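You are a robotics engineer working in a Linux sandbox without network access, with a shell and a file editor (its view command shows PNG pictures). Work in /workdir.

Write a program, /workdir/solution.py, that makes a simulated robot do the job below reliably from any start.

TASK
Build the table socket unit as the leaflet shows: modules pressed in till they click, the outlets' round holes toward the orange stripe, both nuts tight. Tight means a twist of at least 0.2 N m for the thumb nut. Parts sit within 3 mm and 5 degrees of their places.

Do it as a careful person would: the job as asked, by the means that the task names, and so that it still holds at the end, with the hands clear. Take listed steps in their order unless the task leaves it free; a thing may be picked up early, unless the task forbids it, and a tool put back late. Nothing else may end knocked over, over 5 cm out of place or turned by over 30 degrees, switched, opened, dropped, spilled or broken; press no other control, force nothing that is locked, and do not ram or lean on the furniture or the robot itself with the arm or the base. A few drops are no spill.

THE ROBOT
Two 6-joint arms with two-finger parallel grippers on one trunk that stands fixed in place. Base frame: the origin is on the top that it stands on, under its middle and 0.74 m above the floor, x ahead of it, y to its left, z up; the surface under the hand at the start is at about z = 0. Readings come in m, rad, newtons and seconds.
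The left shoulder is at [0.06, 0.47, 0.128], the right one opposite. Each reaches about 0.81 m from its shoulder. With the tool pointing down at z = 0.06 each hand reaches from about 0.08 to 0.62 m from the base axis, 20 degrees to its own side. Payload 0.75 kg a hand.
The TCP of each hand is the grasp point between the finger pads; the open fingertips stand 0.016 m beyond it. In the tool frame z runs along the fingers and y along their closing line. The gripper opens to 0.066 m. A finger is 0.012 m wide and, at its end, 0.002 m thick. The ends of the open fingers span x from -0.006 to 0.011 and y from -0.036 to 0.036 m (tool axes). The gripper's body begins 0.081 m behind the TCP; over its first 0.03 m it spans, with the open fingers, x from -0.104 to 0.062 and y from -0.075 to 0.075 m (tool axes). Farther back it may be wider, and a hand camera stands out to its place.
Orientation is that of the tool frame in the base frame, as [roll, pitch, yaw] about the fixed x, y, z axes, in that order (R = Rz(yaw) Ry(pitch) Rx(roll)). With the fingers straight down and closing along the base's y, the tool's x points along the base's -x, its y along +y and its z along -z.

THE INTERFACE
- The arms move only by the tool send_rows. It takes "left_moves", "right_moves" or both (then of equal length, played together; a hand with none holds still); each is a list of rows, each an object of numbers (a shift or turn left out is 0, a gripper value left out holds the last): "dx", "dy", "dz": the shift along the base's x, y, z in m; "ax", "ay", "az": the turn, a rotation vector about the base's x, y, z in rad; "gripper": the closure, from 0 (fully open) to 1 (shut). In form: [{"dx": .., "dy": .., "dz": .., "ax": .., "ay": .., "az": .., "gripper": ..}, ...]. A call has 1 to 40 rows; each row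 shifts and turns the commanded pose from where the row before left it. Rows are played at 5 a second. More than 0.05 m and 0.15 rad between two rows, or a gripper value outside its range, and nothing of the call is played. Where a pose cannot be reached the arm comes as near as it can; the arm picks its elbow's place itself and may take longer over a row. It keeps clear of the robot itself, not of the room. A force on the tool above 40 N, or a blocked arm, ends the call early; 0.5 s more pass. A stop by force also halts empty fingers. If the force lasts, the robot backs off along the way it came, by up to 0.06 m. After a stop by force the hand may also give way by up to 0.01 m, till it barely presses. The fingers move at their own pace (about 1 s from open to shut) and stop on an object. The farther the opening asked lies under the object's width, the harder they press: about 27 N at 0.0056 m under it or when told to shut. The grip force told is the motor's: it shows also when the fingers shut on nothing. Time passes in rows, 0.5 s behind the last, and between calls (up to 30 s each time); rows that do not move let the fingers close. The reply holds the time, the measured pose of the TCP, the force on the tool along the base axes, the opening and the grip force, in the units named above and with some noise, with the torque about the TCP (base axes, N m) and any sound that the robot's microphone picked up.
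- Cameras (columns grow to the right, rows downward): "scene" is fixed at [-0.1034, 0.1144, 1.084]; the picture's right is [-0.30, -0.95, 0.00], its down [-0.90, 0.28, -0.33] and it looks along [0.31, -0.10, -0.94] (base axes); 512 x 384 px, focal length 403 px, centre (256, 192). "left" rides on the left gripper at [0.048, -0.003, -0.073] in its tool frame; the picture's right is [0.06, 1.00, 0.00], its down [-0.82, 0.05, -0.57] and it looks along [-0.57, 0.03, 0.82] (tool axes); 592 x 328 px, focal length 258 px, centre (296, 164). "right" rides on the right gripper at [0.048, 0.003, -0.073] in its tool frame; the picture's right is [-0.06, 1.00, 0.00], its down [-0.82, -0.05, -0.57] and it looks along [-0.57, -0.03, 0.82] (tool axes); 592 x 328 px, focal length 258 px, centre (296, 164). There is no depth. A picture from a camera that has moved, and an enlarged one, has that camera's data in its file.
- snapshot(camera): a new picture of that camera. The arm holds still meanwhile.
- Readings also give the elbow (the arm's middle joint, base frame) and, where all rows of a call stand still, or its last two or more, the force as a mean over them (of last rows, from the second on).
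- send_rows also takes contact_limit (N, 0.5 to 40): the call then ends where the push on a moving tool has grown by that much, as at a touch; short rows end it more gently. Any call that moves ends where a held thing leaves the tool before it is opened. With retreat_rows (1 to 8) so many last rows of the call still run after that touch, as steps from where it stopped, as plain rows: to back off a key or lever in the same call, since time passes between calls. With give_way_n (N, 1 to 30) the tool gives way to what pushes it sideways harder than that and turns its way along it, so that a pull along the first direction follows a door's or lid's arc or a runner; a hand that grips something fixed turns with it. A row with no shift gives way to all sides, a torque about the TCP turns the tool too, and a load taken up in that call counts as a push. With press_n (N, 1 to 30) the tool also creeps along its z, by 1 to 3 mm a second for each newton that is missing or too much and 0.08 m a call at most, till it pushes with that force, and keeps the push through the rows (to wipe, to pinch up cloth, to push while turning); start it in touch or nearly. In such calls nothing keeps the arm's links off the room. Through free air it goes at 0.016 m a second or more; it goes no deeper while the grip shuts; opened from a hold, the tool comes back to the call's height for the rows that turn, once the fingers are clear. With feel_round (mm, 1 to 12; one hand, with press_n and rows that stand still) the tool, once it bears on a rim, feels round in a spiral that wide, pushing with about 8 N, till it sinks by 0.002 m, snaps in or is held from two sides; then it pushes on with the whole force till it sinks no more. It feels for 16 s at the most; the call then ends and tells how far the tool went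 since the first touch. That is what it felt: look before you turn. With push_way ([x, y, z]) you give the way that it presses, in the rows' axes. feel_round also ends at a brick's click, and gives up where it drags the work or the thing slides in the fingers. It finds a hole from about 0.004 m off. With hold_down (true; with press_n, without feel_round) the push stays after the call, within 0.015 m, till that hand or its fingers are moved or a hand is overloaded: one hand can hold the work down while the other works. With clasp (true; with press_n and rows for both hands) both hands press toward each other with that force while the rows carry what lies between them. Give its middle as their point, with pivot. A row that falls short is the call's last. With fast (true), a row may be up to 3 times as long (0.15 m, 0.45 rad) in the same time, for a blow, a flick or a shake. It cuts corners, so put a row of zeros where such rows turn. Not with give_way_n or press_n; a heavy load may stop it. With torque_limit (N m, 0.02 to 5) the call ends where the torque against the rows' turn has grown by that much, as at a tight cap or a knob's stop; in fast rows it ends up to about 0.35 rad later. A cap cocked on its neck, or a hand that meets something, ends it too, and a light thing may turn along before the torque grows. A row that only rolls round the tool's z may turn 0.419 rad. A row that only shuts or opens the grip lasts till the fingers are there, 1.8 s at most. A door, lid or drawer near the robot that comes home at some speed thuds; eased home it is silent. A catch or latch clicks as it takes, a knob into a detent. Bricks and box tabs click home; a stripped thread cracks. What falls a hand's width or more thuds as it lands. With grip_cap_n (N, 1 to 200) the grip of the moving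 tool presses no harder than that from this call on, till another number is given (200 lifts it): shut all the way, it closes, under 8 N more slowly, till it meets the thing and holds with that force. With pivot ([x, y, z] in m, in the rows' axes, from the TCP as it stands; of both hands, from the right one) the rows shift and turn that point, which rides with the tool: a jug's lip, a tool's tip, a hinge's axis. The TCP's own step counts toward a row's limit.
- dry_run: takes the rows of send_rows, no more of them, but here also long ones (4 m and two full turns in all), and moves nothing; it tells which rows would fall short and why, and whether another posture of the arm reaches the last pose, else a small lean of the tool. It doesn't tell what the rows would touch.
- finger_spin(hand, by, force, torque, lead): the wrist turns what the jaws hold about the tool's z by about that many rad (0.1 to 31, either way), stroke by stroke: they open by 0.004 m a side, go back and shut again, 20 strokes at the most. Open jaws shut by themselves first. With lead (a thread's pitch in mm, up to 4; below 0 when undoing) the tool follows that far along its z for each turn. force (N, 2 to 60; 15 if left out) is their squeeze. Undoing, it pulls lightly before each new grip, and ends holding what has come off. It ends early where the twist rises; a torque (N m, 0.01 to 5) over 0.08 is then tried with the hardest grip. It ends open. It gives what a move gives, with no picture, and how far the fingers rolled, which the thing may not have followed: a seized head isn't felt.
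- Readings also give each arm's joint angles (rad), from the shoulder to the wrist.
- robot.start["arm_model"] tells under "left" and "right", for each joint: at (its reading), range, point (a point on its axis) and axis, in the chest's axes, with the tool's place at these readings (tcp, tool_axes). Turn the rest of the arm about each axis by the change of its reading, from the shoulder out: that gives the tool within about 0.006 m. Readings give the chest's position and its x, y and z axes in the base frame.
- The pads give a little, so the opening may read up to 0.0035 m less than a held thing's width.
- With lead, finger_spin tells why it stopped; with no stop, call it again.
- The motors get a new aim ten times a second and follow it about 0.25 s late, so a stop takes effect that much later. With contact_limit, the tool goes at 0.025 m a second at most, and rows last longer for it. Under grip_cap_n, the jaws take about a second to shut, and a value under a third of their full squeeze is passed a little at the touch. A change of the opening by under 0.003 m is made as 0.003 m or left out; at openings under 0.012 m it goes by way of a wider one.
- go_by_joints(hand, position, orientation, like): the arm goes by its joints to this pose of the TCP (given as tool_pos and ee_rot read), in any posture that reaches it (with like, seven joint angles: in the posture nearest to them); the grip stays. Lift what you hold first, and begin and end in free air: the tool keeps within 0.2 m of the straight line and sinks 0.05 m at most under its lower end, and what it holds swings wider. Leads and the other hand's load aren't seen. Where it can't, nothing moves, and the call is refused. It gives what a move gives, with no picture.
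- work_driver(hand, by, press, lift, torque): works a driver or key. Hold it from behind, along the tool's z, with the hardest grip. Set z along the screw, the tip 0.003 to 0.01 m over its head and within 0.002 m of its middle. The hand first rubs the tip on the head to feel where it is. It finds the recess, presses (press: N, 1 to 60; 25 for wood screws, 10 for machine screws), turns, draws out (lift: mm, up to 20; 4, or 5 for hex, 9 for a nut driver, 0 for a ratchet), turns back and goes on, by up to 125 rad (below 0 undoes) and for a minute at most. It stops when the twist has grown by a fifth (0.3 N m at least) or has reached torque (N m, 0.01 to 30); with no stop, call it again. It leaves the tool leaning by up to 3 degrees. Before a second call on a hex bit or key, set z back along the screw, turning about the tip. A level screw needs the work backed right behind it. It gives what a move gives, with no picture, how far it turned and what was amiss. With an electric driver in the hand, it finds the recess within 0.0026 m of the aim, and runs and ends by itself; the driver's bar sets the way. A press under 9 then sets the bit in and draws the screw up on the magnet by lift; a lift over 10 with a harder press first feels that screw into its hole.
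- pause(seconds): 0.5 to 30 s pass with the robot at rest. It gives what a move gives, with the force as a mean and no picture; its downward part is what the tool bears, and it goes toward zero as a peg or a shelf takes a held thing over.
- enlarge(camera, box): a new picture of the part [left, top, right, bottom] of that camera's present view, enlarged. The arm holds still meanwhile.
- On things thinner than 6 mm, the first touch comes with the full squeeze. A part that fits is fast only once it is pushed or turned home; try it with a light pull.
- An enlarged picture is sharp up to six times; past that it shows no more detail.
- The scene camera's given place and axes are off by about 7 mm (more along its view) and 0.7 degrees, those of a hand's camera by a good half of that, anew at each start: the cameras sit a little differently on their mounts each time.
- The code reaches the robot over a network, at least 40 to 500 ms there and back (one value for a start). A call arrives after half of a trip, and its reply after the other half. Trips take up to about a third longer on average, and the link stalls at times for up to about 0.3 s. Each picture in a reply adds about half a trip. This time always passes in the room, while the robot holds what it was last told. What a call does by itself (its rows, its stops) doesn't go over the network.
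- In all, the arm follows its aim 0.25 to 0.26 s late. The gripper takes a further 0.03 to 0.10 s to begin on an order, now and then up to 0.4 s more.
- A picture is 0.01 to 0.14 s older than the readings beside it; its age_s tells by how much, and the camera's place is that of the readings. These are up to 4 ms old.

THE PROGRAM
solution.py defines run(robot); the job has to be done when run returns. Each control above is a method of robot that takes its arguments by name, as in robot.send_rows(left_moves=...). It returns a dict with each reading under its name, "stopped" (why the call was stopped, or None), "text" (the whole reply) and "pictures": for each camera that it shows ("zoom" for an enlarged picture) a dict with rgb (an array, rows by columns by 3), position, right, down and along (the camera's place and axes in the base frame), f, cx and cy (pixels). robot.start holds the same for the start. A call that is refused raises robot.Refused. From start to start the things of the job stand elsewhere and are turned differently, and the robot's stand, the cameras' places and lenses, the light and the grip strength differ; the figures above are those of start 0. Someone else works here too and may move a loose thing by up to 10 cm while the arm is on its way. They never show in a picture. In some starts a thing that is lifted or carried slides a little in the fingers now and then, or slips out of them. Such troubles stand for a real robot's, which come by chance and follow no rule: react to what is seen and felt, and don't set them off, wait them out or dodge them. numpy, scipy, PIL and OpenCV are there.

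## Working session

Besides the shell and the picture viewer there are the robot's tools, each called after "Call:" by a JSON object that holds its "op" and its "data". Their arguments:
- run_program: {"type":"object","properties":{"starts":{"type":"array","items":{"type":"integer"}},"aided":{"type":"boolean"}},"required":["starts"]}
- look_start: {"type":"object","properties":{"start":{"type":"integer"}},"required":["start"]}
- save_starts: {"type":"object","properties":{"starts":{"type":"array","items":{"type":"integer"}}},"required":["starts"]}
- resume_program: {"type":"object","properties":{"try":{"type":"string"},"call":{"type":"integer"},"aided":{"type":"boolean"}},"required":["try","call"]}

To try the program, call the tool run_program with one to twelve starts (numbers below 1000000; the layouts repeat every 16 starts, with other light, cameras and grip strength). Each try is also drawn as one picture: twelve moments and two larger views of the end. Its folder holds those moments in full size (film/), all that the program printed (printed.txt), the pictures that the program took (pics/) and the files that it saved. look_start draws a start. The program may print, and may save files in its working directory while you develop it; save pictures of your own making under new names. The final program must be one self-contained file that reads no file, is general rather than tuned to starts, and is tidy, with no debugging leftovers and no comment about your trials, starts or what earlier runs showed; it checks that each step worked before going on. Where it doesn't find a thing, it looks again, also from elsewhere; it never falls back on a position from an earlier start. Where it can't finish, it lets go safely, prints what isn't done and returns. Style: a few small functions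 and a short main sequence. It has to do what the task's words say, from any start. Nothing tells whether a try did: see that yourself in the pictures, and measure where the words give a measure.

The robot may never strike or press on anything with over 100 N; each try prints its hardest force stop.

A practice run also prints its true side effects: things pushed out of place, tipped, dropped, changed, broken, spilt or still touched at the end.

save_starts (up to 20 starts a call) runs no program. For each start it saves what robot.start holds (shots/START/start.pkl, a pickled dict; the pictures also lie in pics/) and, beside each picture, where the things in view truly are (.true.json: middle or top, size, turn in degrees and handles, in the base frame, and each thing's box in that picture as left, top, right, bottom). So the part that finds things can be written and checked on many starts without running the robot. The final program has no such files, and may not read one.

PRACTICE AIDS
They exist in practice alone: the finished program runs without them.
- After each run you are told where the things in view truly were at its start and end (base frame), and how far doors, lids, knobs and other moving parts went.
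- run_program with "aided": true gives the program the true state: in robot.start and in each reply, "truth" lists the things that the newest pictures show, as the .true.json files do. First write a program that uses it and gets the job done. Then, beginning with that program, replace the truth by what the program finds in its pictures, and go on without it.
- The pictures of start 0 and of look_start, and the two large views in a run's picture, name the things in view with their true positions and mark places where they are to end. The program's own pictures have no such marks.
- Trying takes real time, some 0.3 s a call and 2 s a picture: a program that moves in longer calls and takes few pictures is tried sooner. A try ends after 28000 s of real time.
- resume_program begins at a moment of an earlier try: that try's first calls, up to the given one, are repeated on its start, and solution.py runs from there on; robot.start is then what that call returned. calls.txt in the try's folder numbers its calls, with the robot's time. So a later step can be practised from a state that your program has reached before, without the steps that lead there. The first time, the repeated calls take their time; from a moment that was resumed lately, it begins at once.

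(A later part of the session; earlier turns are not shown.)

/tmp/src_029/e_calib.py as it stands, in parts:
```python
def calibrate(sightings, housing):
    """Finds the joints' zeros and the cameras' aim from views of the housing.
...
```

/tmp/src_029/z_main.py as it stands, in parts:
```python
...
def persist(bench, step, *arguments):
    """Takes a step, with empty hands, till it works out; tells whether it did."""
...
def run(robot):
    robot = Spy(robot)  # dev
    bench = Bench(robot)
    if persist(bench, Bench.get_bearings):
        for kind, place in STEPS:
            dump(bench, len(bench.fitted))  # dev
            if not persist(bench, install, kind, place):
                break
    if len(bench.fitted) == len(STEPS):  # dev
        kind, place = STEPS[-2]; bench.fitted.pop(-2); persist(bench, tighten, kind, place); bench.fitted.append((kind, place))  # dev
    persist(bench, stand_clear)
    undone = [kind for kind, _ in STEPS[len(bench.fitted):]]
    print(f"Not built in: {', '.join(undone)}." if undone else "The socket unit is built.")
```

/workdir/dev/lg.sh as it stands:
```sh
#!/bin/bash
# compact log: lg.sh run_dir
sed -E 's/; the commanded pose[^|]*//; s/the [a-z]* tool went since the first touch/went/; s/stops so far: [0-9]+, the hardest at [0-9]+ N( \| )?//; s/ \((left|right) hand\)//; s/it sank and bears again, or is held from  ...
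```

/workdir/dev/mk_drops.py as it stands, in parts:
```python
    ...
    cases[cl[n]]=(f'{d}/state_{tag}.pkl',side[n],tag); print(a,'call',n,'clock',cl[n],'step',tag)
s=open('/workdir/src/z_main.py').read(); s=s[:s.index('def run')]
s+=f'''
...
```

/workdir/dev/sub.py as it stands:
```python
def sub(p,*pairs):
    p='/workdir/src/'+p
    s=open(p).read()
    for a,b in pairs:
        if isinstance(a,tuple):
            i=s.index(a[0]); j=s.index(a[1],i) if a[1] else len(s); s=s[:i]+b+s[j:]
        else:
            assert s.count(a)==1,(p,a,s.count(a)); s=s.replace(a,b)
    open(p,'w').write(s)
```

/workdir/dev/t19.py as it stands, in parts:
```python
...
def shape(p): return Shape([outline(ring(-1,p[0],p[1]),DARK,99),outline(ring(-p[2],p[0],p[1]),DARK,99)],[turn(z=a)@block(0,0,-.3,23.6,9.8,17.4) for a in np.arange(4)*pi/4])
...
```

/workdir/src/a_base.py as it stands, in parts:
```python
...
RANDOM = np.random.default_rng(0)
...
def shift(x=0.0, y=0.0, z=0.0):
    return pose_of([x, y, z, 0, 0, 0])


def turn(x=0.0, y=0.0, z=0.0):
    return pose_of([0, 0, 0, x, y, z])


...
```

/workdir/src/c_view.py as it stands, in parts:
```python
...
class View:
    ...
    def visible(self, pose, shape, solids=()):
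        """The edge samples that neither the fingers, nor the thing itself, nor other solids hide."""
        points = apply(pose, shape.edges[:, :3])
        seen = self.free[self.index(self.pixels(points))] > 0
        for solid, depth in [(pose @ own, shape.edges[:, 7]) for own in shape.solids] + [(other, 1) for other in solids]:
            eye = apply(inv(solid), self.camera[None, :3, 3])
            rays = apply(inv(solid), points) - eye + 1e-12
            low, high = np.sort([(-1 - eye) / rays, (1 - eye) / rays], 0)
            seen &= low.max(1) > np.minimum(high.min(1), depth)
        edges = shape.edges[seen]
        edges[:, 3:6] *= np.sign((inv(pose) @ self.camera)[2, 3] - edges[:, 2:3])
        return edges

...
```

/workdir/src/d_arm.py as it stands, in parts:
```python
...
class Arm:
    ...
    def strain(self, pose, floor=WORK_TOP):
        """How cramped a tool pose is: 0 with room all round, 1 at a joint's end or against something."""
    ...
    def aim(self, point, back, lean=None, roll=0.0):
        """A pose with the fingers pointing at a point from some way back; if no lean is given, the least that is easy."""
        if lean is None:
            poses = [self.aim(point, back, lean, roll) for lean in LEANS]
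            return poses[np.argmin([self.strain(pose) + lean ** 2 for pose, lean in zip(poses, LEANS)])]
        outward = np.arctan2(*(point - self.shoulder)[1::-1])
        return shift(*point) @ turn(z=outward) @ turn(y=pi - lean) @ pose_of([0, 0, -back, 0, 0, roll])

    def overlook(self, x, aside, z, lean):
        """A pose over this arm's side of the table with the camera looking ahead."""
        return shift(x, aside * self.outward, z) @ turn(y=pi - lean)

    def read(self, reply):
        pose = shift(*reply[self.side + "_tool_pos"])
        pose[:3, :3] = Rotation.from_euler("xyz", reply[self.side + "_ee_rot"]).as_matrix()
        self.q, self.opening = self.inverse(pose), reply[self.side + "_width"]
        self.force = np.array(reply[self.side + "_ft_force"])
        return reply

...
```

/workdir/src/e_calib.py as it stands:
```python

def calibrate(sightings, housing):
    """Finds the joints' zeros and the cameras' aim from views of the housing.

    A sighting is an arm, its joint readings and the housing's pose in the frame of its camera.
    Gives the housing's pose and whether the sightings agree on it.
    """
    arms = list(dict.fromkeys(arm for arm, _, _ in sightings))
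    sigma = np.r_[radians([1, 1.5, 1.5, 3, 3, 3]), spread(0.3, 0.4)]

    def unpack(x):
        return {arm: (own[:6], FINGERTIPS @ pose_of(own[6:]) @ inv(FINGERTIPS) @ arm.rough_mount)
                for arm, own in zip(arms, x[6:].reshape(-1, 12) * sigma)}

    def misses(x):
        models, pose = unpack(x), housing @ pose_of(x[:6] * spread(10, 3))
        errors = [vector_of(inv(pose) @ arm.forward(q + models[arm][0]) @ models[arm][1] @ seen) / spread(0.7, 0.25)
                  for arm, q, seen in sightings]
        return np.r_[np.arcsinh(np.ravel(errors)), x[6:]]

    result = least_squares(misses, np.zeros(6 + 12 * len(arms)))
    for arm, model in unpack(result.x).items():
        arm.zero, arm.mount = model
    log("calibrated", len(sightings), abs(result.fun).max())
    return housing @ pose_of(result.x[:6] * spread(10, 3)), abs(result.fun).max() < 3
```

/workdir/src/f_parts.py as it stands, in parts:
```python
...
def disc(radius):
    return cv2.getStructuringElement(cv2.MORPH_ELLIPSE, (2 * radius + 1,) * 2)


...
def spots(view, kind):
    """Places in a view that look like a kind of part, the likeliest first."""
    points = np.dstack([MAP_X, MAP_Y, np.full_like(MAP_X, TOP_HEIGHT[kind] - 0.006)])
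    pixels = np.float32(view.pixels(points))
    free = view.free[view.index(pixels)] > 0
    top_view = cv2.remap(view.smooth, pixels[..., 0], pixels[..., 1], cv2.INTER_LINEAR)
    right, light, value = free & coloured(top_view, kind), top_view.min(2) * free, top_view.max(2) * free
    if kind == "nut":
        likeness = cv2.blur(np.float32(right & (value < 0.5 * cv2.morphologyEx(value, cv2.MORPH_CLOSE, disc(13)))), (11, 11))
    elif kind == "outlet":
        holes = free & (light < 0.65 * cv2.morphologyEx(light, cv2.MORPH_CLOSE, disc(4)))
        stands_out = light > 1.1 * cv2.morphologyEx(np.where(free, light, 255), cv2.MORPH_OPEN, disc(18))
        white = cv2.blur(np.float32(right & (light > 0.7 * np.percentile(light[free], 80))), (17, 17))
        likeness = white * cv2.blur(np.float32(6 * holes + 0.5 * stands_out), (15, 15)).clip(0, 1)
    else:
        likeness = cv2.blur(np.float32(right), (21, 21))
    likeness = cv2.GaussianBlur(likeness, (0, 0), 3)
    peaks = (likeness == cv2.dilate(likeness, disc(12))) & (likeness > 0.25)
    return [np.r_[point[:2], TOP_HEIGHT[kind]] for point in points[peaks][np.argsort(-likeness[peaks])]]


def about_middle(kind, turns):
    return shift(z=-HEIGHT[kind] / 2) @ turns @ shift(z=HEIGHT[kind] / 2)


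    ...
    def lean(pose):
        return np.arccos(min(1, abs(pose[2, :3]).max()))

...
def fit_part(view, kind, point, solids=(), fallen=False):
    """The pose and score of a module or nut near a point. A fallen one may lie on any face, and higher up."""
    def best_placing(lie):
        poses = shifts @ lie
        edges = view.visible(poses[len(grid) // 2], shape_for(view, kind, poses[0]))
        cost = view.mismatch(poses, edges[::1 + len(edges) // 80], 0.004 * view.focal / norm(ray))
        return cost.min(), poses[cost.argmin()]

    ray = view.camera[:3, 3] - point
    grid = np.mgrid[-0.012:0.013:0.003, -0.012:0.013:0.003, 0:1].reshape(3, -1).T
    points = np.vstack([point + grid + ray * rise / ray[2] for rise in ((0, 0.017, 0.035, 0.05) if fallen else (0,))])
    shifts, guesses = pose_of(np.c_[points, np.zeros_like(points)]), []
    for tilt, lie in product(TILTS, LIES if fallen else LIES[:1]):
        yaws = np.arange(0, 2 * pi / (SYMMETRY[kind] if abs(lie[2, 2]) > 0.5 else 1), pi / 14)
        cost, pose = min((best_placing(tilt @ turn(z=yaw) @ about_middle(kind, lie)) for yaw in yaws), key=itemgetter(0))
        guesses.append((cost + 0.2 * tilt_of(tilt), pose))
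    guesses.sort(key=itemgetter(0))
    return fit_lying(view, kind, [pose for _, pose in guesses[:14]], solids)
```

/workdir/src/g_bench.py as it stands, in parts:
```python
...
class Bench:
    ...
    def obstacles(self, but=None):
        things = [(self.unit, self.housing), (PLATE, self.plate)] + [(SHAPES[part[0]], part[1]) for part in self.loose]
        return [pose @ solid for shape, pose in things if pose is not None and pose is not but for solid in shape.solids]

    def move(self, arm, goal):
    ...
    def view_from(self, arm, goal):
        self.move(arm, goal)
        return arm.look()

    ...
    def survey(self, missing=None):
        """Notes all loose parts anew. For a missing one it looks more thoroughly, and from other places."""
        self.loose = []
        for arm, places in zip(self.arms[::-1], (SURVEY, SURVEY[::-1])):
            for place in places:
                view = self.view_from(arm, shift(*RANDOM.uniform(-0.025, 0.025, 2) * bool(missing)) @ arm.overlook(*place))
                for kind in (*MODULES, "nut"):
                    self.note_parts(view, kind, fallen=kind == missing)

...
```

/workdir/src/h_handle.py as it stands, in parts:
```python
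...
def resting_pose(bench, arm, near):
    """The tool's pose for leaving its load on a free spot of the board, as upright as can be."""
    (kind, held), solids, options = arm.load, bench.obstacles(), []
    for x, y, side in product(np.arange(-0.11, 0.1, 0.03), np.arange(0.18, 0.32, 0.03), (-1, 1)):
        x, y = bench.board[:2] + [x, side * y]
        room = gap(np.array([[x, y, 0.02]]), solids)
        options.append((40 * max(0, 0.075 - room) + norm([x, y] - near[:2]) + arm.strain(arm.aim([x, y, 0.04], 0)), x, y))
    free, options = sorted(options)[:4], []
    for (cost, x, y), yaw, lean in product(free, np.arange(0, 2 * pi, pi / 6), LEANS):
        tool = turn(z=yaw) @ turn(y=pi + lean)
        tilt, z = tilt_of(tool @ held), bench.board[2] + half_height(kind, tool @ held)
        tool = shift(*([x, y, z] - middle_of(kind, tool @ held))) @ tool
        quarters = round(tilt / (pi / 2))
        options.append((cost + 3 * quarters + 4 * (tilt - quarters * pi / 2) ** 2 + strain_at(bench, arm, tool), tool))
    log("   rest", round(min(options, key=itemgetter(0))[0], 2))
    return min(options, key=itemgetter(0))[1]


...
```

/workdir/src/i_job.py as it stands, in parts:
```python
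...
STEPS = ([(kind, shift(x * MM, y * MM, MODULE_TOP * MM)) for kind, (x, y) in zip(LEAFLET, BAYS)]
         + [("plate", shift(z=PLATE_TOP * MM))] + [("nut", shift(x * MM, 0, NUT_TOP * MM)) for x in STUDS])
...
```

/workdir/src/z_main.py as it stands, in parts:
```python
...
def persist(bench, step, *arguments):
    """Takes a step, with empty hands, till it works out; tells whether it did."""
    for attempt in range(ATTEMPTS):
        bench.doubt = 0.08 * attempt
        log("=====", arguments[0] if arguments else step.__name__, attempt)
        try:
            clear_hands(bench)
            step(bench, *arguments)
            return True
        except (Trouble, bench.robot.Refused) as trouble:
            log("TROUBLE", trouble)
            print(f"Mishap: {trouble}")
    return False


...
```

Call:
{"op": "resume_program", "data": {"try": "029_start47", "call": 456, "aided": true}}

```text
start 47: the program ran to its end; ended at 1081 s after 36 calls; force stops 0; side effects: none; picture: runs/032_start47/film.png
truly, at the start (base frame, m): socket housing middle [0.197, 0.04, 0.036], turned -130.0 degrees; face plate middle [0.417, 0.032, 0.03], turned -90.0 degrees; fuse module middle [0.199, -0.313, 0.027], turned 160.0 degrees; outlet module middle [0.369, 0.329, 0.027], turned 1.0 degrees; outlet module middle [0.421, -0.176, 0.027], turned 79.0 degrees; charger module middle [0.198, -0.185, 0.027], turned 26.0 degrees; video module middle [0.318, 0.41, 0.025], turned -174.0 degrees; network module middle [0.407, 0.218, 0.027], turned 180.0 degrees; audio module middle [0.394, -0.329, 0.027], turned -177.0 degrees; thumb nut middle [0.446, 0.338, 0.018], turned 24.0 degrees; thumb nut middle [0.447, -0.268, 0.018], turned -72.0 degrees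; socket kit board middle [0.334, 0.031, 0.009], turned -90.0 degrees; socket unit leaflet middle [0.606, -0.019, 0.133], turned -91.0 degrees
truly, at the end (base frame, m): socket housing middle [0.192, 0.044, 0.036], turned -129.0 degrees; face plate middle [0.192, 0.043, 0.06], turned -129.0 degrees; fuse module middle [0.222, 0.121, 0.041], turned -39.0 degrees; outlet module middle [0.123, 0.0, 0.036], turned -129.0 degrees; outlet module middle [0.156, 0.04, 0.038], turned -129.0 degrees; outlet module middle [0.189, 0.08, 0.039], turned -129.0 degrees; charger module middle [0.262, 0.088, 0.043], turned -129.0 degrees; video module middle [0.229, 0.047, 0.041], turned -129.0 degrees; network module middle [0.196, 0.007, 0.04], turned 51.0 degrees; audio module middle [0.163, -0.033, 0.038], turned -129.0 degrees; thumb nut middle [0.446, 0.338, 0.018], turned 24.0 degrees; thumb nut middle [0.447, -0.268, 0.018], turned -72.0 degrees
Mishap: resumed
OK
```

Call:
{"op": "resume_program", "data": {"try": "029_start40", "call": 481, "aided": true}}

```text
start 40: the program ran to its end; ended at 1430 s after 61 calls; force stops 0; side effects: none; picture: runs/033_start40/film.png
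truly, at the start (base frame, m): socket housing middle [0.262, 0.022, 0.038], turned -90.0 degrees; face plate middle [0.423, 0.022, 0.03], turned -90.0 degrees; fuse module middle [0.191, -0.176, 0.027], turned -95.0 degrees; outlet module middle [0.176, 0.239, 0.024], turned 16.0 degrees; outlet module middle [0.319, -0.174, 0.027], turned 23.0 degrees; outlet module middle [0.284, 0.405, 0.024], turned 114.0 degrees; charger module middle [0.472, -0.206, 0.027], turned -111.0 degrees; video module middle [0.178, 0.363, 0.024], turned -10.0 degrees; network module middle [0.325, 0.232, 0.027], turned -104.0 degrees; audio module middle [0.197, -0.363, 0.024], turned 66.0 degrees; thumb nut middle [0.411, 0.291, 0.018], turned -90.0 degrees; thumb nut middle [0.415, -0.307, 0.018], turned 109.0 degrees; socket kit board middle [0.34, 0.022, 0.009], turned -90.0 degrees; socket unit leaflet middle [0.615, 0.022, 0.133], turned -90.0 degrees
truly, at the end (base frame, m): socket housing middle [0.259, 0.019, 0.038], turned -88.0 degrees; face plate middle [0.259, 0.019, 0.062], turned -88.0 degrees; fuse module middle [0.231, 0.096, 0.041], turned 91.0 degrees; outlet module middle [0.233, 0.044, 0.041], turned -89.0 degrees; outlet module middle [0.234, -0.008, 0.041], turned -88.0 degrees; outlet module middle [0.235, -0.06, 0.041], turned -89.0 degrees; charger module middle [0.283, 0.097, 0.041], turned -89.0 degrees; video module middle [0.285, 0.045, 0.041], turned 92.0 degrees; network module middle [0.286, -0.007, 0.041], turned 92.0 degrees; audio module middle [0.287, -0.059, 0.041], turned -178.0 degrees; thumb nut middle [0.411, 0.291, 0.018], turned -90.0 degrees; thumb nut middle [0.415, -0.307, 0.018], turned 109.0 degrees
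Mishap: resumed
OK
```

Call:
{"op": "resume_program", "data": {"try": "029_start44", "call": 641, "aided": true}}

```text
start 44: the program ran to its end; ended at 2092 s after 84 calls; force stops 0; side effects: none; picture: runs/034_start44/film.png
truly, at the start (base frame, m): socket housing middle [0.259, -0.074, 0.038], turned -89.0 degrees; face plate middle [0.42, -0.07, 0.03], turned -89.0 degrees; fuse module middle [0.474, -0.383, 0.027], turned 87.0 degrees; outlet module middle [0.457, 0.239, 0.027], turned 76.0 degrees; outlet module middle [0.358, -0.26, 0.027], turned -125.0 degrees; outlet module middle [0.181, 0.306, 0.025], turned -63.0 degrees; charger module middle [0.242, -0.285, 0.027], turned 6.0 degrees; video module middle [0.21, 0.118, 0.027], turned -5.0 degrees; network module middle [0.317, 0.137, 0.027], turned -103.0 degrees; audio module middle [0.393, -0.431, 0.027], turned 125.0 degrees; thumb nut middle [0.406, 0.16, 0.018], turned -89.0 degrees; thumb nut middle [0.388, -0.366, 0.018], turned 128.0 degrees; socket kit board middle [0.337, -0.072, 0.009], turned -89.0 degrees; socket unit leaflet middle [0.617, -0.054, 0.133], turned -89.0 degrees
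truly, at the end (base frame, m): socket housing middle [0.257, -0.073, 0.038], turned -88.0 degrees; face plate middle [0.257, -0.073, 0.062], turned 92.0 degrees; fuse module middle [0.229, 0.004, 0.041], turned -178.0 degrees; outlet module middle [0.232, -0.1, 0.041], turned -88.0 degrees; outlet module middle [0.23, -0.048, 0.041], turned -89.0 degrees; outlet module middle [0.234, -0.151, 0.041], turned -88.0 degrees; charger module middle [0.281, 0.006, 0.041], turned 92.0 degrees; video module middle [0.282, -0.046, 0.041], turned 92.0 degrees; network module middle [0.284, -0.098, 0.041], turned -88.0 degrees; audio module middle [0.286, -0.15, 0.041], turned -178.0 degrees; thumb nut middle [0.253, 0.049, 0.066], turned -12.0 degrees; thumb nut middle [0.261, -0.195, 0.066], turned 112.0 degrees
Mishap: resumed
OK
```

Call:
{"op": "resume_program", "data": {"try": "029_start43", "call": 804, "aided": true}}

```text
start 43: the program ran to its end; ended at 3208 s after 122 calls; force stops 0; side effects: none; picture: runs/035_start43/film.png
truly, at the start (base frame, m): socket housing middle [0.262, -0.028, 0.038], turned -90.0 degrees; face plate middle [0.423, -0.028, 0.03], turned -90.0 degrees; fuse module middle [0.232, -0.354, 0.027], turned 34.0 degrees; outlet module middle [0.179, 0.338, 0.025], turned -139.0 degrees; outlet module middle [0.315, -0.222, 0.027], turned 44.0 degrees; outlet module middle [0.365, 0.354, 0.024], turned -5.0 degrees; charger module middle [0.242, -0.266, 0.027], turned -16.0 degrees; video module middle [0.437, 0.293, 0.027], turned -138.0 degrees; network module middle [0.403, 0.156, 0.027], turned -10.0 degrees; audio module middle [0.348, -0.299, 0.027], turned -133.0 degrees; thumb nut middle [0.297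, 0.328, 0.018], turned 154.0 degrees; thumb nut middle [0.428, -0.331, 0.018], turned -75.0 degrees; socket kit board middle [0.34, -0.028, 0.009], turned -90.0 degrees; socket unit leaflet middle [0.612, -0.002, 0.133], turned -88.0 degrees
truly, at the end (base frame, m): socket housing middle [0.251, -0.032, 0.038], turned -94.0 degrees; face plate middle [0.251, -0.032, 0.062], turned 86.0 degrees; fuse module middle [0.231, 0.048, 0.041], turned -95.0 degrees; outlet module middle [0.223, -0.056, 0.041], turned -95.0 degrees; outlet module middle [0.227, -0.004, 0.041], turned -94.0 degrees; outlet module middle [0.219, -0.108, 0.041], turned -94.0 degrees; charger module middle [0.283, 0.044, 0.041], turned 86.0 degrees; video module middle [0.279, -0.008, 0.041], turned -95.0 degrees; network module middle [0.275, -0.06, 0.041], turned -95.0 degrees; audio module middle [0.271, -0.112, 0.041], turned -94.0 degrees; thumb nut middle [0.26, 0.09, 0.066], turned -138.0 degrees; thumb nut middle [0.241, -0.153, 0.066], turned -108.0 degrees
Mishap: resumed
OK
```

```bash
cd /workdir; for d in runs/034_* runs/035_*; do echo "--- $d"; bash dev/lg.sh $d | grep -vE "part (outlet|fuse|audio|video|network|charger)| H | at " | cut -c1-150 | head -50; done
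```

```text
--- runs/034_start44
[1750] ===== nut 0
[1756] TROUBLE resumed
[1756] ===== nut 1
[1757] seat [-1.46 1.01 5.48 1.58 -1.4 15.87] 0.22
[1767] stripe 0 0 0.82 [261.68 -72.23 45.75 -0.13 -0.39 -88.12]
[1776] part nut [ 295.25 -212.49 18.76 30.35 -124.83 104.86] 0.6 False False 0.25
[1776] part nut [ 269.1 -101.63 62.33 27.73 -35.35 -153.17] 0.59 False False 0.25
[1776] part nut [288.94 -90.98 55.73 -82.78 -52.48 108.44] 0.68 False False 0.25
[1790] part nut [ 395.05 -193.8 20.13 -30.54 -85.31 -30.71] 0.85 True True 0.25
[1790] part nut [ 267.92 -109.17 90.41 0.39 0.66 -164.76] 0.48 False True 0.25
[1801] part nut [ 395.1 -193.42 20.96 -104.04 20.15 89.17] 0.74 True True 0.25
[1810] round [ 394.73 -193.44 22.89 -15.43 -90.25 -47.31] 0.63 [-0.2 0.18 1.42] 0.31
[1815] round [ 394.95 -192.81 20.94 -107.99 23.3 88.1 ] 0.83 [ 0.01 0.44 -0.86] 0.79
[1815] plan nut 7.27
[1815] right [ 14.83 -8.56 6.15 -93.91 25.16 122.39] 0.014 False [ 394.95 -192.81 20.94 -107.99 23.3 88.1 ]
[1825] pregrasp [-0.65 0.33 -1.04 1.17 -6.24 -0.62] 0.81
[1833] held [0.86 0.32 0.66 0.29 0.04 2.9 ] 0.72 0.0255
[1833] rest 1.96
[1833] set down [ 261.5 -322.19 36.19 -106.65 -106.65 -34.65] [ 261.65 -303.9 30.13 -34.7 21.54 60.27]
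[1852] part nut [ 263.58 -320.81 24.9 2.58 0.03 -147.97] 0.74 True True 0.25
[1852] plan nut 0.0
[1852] right [ -0. -0. -4. -0. 0. -90.] 0.014 True [ 263.58 -320.81 24.9 2.58 0.03 -147.97]
[1861] pregrasp [ 0.14 -0.22 0.67 0.96 -1.79 0.63] 0.8
[1870] held [-0.01 0.1 1.35 -0.16 -0.19 0.42] 0.72 0.0261
[1877] held [ 0.03 -0.03 -0.25 0.15 0.07 -16.43] 0.73 0.0255
[1882] held [-0.01 -0.23 0.12 0.79 -0.02 0.19] 0.69 0.0255
[1905] # 53 send_rows went: [-0.0002, -0.0002, -0.0016]
[1906] # 54 send_rows row 2: TOUCH
[1906] held [-0.45 0.3 0.14 2.96 -2.37 -2.5 ] 0.65 0.0255
[1972] # 56 finger_spin fingers rolled: 19.373 | strokes: 7
[1984] seat [-0.04 0.01 3.81 0.64 2.05 3.19] 0.67
[2054] # 65 finger_spin fingers rolled: 19.024 | strokes: 7
[2065] seat [-0.03 0.28 0.27 0.12 1.47 -8.37] 0.77
[2078] twist [0. 0.1 0.29 0.29]
[2084] seat [-0.13 0.38 0.14 0.54 1.46 -9.62] 0.76
[2084] ===== stand_clear 0
--- runs/035_start43
[2685] ===== nut 0
[2691] TROUBLE resumed
[2691] ===== nut 1
[2694] seat [-0.69 4.06 5.35 1.22 -1.18 14.52] 0.19
[2699] part nut [ 317.6 -188.89 12.79 172.17 49.82 14.55] 0.8 True True 0.79
[2707] round [ 316.19 -188.8 11.3 -50.64 170.73 2.08] 0.74 [-0.24 0.18 -1.38] 0.93
[2712] round [ 316.63 -189.1 11.15 -172.77 -49.83 -4.78] 0.75 [ 0.22 -0.17 -0.15] 0.93
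[2712] plan nut 4.07
[2712] right [ 3.23 5.6 19.9 135.24 78.08 -43.94] 0.014 False [ 316.63 -189.1 11.15 -172.77 -49.83 -4.78]
[2720] pregrasp [ 0.96 -2.46 0.19 5.28 1.64 -0.64] 0.71
[2729] held [-0.34 1.2 0.14 -6.49 -4.6 8. ] 0.52 0.026
[2729] rest 3.24
[2729] set down [ 238.68 -275.57 36.12 -73.51 -127.33 -23.89] [ 229.7 -260.63 24.94 58.12 -121.84 -112.78]
[2752] part nut [ 240.88 -284.11 24.26 49.31 80.49 -45.32] 0.62 True True 0.25
[2761] stripe 0 0 0.83 [255.44 -32.06 48.38 0.47 -0.9 -93.73]
[2770] part nut [ 201.23 -186.2 67.73 -0.73 -2.26 -152.44] 0.46 True True 0.25
[2770] part nut [ 293.35 -171.7 48.19 0.35 -0.58 -148.63] 0.49 False False 0.25
[2770] part nut [ 244.54 -214.18 85.26 32.67 68.67 -42.17] 0.26 True False 0.25
[2770] part nut [ 232.19 -267.86 23.1 -47.26 -79.05 -47.01] 0.64 True True 0.25
[2789] part nut [ 232.26 -268.42 23.97 -91.55 54.12 88.18] 0.6 True True 0.25
[2798] part nut [ 232.87 -269.74 21.18 -46.72 -80.45 -48.78] 0.84 True True 0.25
[2809] part nut [ 232.72 -268.56 24.74 -92.3 29.16 72.31] 0.69 True True 0.69
[2819] round [ 232.28 -267.57 24.66 -37.04 -86.8 -61.14] 0.72 [-0.61 0.9 -0.05] 0.43
[2824] round [ 232.01 -267.63 22.58 -97.76 44.67 78.19] 0.87 [-0.13 0.06 -0.95] 0.79
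[2824] plan nut 7.2
[2824] right [ 16.7 0. 4.88 100.65 0. -149.23] 0.014 False [ 232.01 -267.63 22.58 -97.76 44.67 78.19]
[2837] pregrasp [-1.03 -0.6 -2.47 1.29 -6.33 1.11] 0.82
[2847] held [ 0.63 0.09 1.5 0.21 -0.95 -3.34] 0.72 0.0258
[2847] rest 1.29
[2847] set down [ 240.76 -279.97 37.81 -73.51 -127.33 -23.89] [ 231.65 -264.36 34.03 -32.46 17.74 113.29]
[2866] part nut [ 238.9 -277.83 27.5 5.84 2.27 -152.93] 0.72 True True 0.25
[2866] plan nut 0.0
[2866] right [ -0. 0. -4. 0. 0. 150.] 0.014 True [ 238.9 -277.83 27.5 5.84 2.27 -152.93]
[2874] pregrasp [-0.51 -0.2 0.16 0.06 -2.94 0.44] 0.8
[2884] held [ 0.91 0.62 -0. 0.07 -0.21 -0.55] 0.75 0.026
[2888] held [ 0. -0.01 -0.06 -0.02 0.15 0.39] 0.74 0.026
[2894] held [-0.02 0.01 -0.01 -0.02 -0.12 -0.05] 0.72 0.026
[2919] # 76 send_rows went: [-0.0004, 0.0001, -0.0005]
[2920] # 77 send_rows row 2: TOUCH
[2920] held [ 0.05 0.18 0.34 -1.3 0.49 -1.12] 0.69 0.026
[2987] # 79 finger_spin fingers rolled: 12.566 | strokes: 5
[2997] seat [ 0.09 -0.11 5.28 0.74 1.13 -1.09] 0.77
[3077] # 88 finger_spin fingers rolled: 17.802 | strokes: 7
[3090] seat [ 0.45 -0.04 2.48 -0.3 1.27 2.2 ] 0.71
[3106] twist [0. 0.04 0.07 0. 0.05]
[3174] seat [ 0.08 -0.13 0.33 0.83 1.15 -12.33] 0.77
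[3190] twist [0. 0.13 0.2 0.36 0.42]
[3192] # 116 send_rows right hand out of reach, approached as far as the arm can: row 1 (row 1: the arm can't take that pose from this posture; short 
[3198] seat [ 0.35 -0.21 0.8 0.29 1.28 -13.79] 0.75
[3198] ===== stand_clear 0
```

```bash
cd /workdir
python - <<'E'
exec(open('dev/sub.py').read())
sub('z_main.py',
(("    if len(bench.fitted) == len(STEPS):  # dev","    persist(bench, stand_clear)"),""))
E
cat > dev/final.sh <<'E'
#!/bin/bash
# clean build: no dev helpers, no log lines
cd /workdir; cat src/[a-x]_*.py src/z_main.py | grep -vE '^\s*log\(|# dev$' | cat -s | python -c "
import sys,re
s=sys.stdin.read()
s=re.sub(r'\n+(def |class )',r'\n\n\n\1',s)
s=re.sub(r'\n+(# -----)',r'\n\n\n\1',s)
s=re.sub(r'(# -----[^\n]*)\n+',r'\1\n\n',s)
s=re.sub(r'(\n    [^\n]*)\n\n([A-Z])',lambda m: m.group(1)+'\n\n\n'+m.group(2) if not m.group(1).rstrip().endswith(('MM','])')) or 'return' in m.group(1) else m.group(0),s)
open('${1:-solution.py}','w').write(s.rstrip()+'\n')"
python -m py_compile ${1:-solution.py}
E
bash dev/final.sh /tmp/final.py; wc /tmp/final.py; awk 'length>120{print FILENAME": "FNR": "length}' /tmp/final.py; python -m pyflakes /tmp/final.py 2>&1 | head; python -m pycodestyle --max-line-length=120 /tmp/final.py 2>&1 | head
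```

```text
 1217  8063 61915 /tmp/final.py
/tmp/final.py: 232: 121
/tmp/final.py: 409: 122
/tmp/final.py: 573: 125
/tmp/final.py: 670: 121
/tmp/final.py: 711: 121
/tmp/final.py: 841: 123
/tmp/final.py: 1005: 122
python3.13: No module named pyflakes
python3.13: No module named pycodestyle
```

```bash
cd /workdir; awk 'length>120' /tmp/final.py; python - <<'E'
exec(open('dev/sub.py').read())
sub('c_view.py',
("        for solid, depth in [(pose @ own, shape.edges[:, 7]) for own in shape.solids] + [(other, 1) for other in solids]:",
 "        own = [(pose @ solid, shape.edges[:, 7]) for solid in shape.solids]\n        for solid, depth in own + [(other, 1) for other in solids]:"))
sub('d_arm.py',
("A pose with the fingers pointing at a point from some way back; if no lean is given, the least that is easy.",
 "A pose with the fingers pointing at a point from some way back; by default with the least easy lean."),
("by default with the least easy lean","leaning, by default, no more than needed"))
sub('e_calib.py',("\ndef calibrate(","\n# ---------------------------------------------------------------- calibrating\n\ndef calibrate("))
sub('f_parts.py',
("        likeness = cv2.blur(np.float32(right & (value < 0.5 * cv2.morphologyEx(value, cv2.MORPH_CLOSE, disc(13)))), (11, 11))",
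 "        dark = value < 0.5 * cv2.morphologyEx(value, cv2.MORPH_CLOSE, disc(13))\n        likeness = cv2.blur(np.float32(right & dark), (11, 11))"),
("        cost, pose = min((best_placing(tilt @ turn(z=yaw) @ about_middle(kind, lie)) for yaw in yaws), key=itemgetter(0))",
 "        placings = [best_placing(tilt @ turn(z=yaw) @ about_middle(kind, lie)) for yaw in yaws]\n        cost, pose = min(placings, key=itemgetter(0))"))
sub('g_bench.py',
("        return [pose @ solid for shape, pose in things if pose is not None and pose is not but for solid in shape.solids]",
 "        return [pose @ solid for shape, pose in things if pose is not None and pose is not but\n                for solid in shape.solids]"),
("                view = self.view_from(arm, shift(*RANDOM.uniform(-0.025, 0.025, 2) * bool(missing)) @ arm.overlook(*place))",
 "                elsewhere = shift(*RANDOM.uniform(-0.025, 0.025, 2) * bool(missing))\n                view = self.view_from(arm, elsewhere @ arm.overlook(*place))"))
sub('h_handle.py',
("        options.append((40 * max(0, 0.075 - room) + norm([x, y] - near[:2]) + arm.strain(arm.aim([x, y, 0.04], 0)), x, y))",
 "        cost = 40 * max(0, 0.075 - room) + norm([x, y] - near[:2]) + arm.strain(arm.aim([x, y, 0.04], 0))\n        options.append((cost, x, y))"))
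sub('z_main.py',("except (Trouble, bench.robot.Refused) as trouble","except (Trouble, ValueError, bench.robot.Refused) as trouble"))
E
bash dev/final.sh /tmp/final.py;  awk 'length>120' /tmp/final.py; bash dev/build.sh; python dev/undef.py
```

```text
        for solid, depth in [(pose @ own, shape.edges[:, 7]) for own in shape.solids] + [(other, 1) for other in solids]:
        """A pose with the fingers pointing at a point from some way back; if no lean is given, the least that is easy."""
        likeness = cv2.blur(np.float32(right & (value < 0.5 * cv2.morphologyEx(value, cv2.MORPH_CLOSE, disc(13)))), (11, 11))
        cost, pose = min((best_placing(tilt @ turn(z=yaw) @ about_middle(kind, lie)) for yaw in yaws), key=itemgetter(0))
        return [pose @ solid for shape, pose in things if pose is not None and pose is not but for solid in shape.solids]
                view = self.view_from(arm, shift(*RANDOM.uniform(-0.025, 0.025, 2) * bool(missing)) @ arm.overlook(*place))
        options.append((40 * max(0, 0.075 - room) + norm([x, y] - near[:2]) + arm.strain(arm.aim([x, y, 0.04], 0)), x, y))
undefined {} unused ['restore', 'now', 'run']
```

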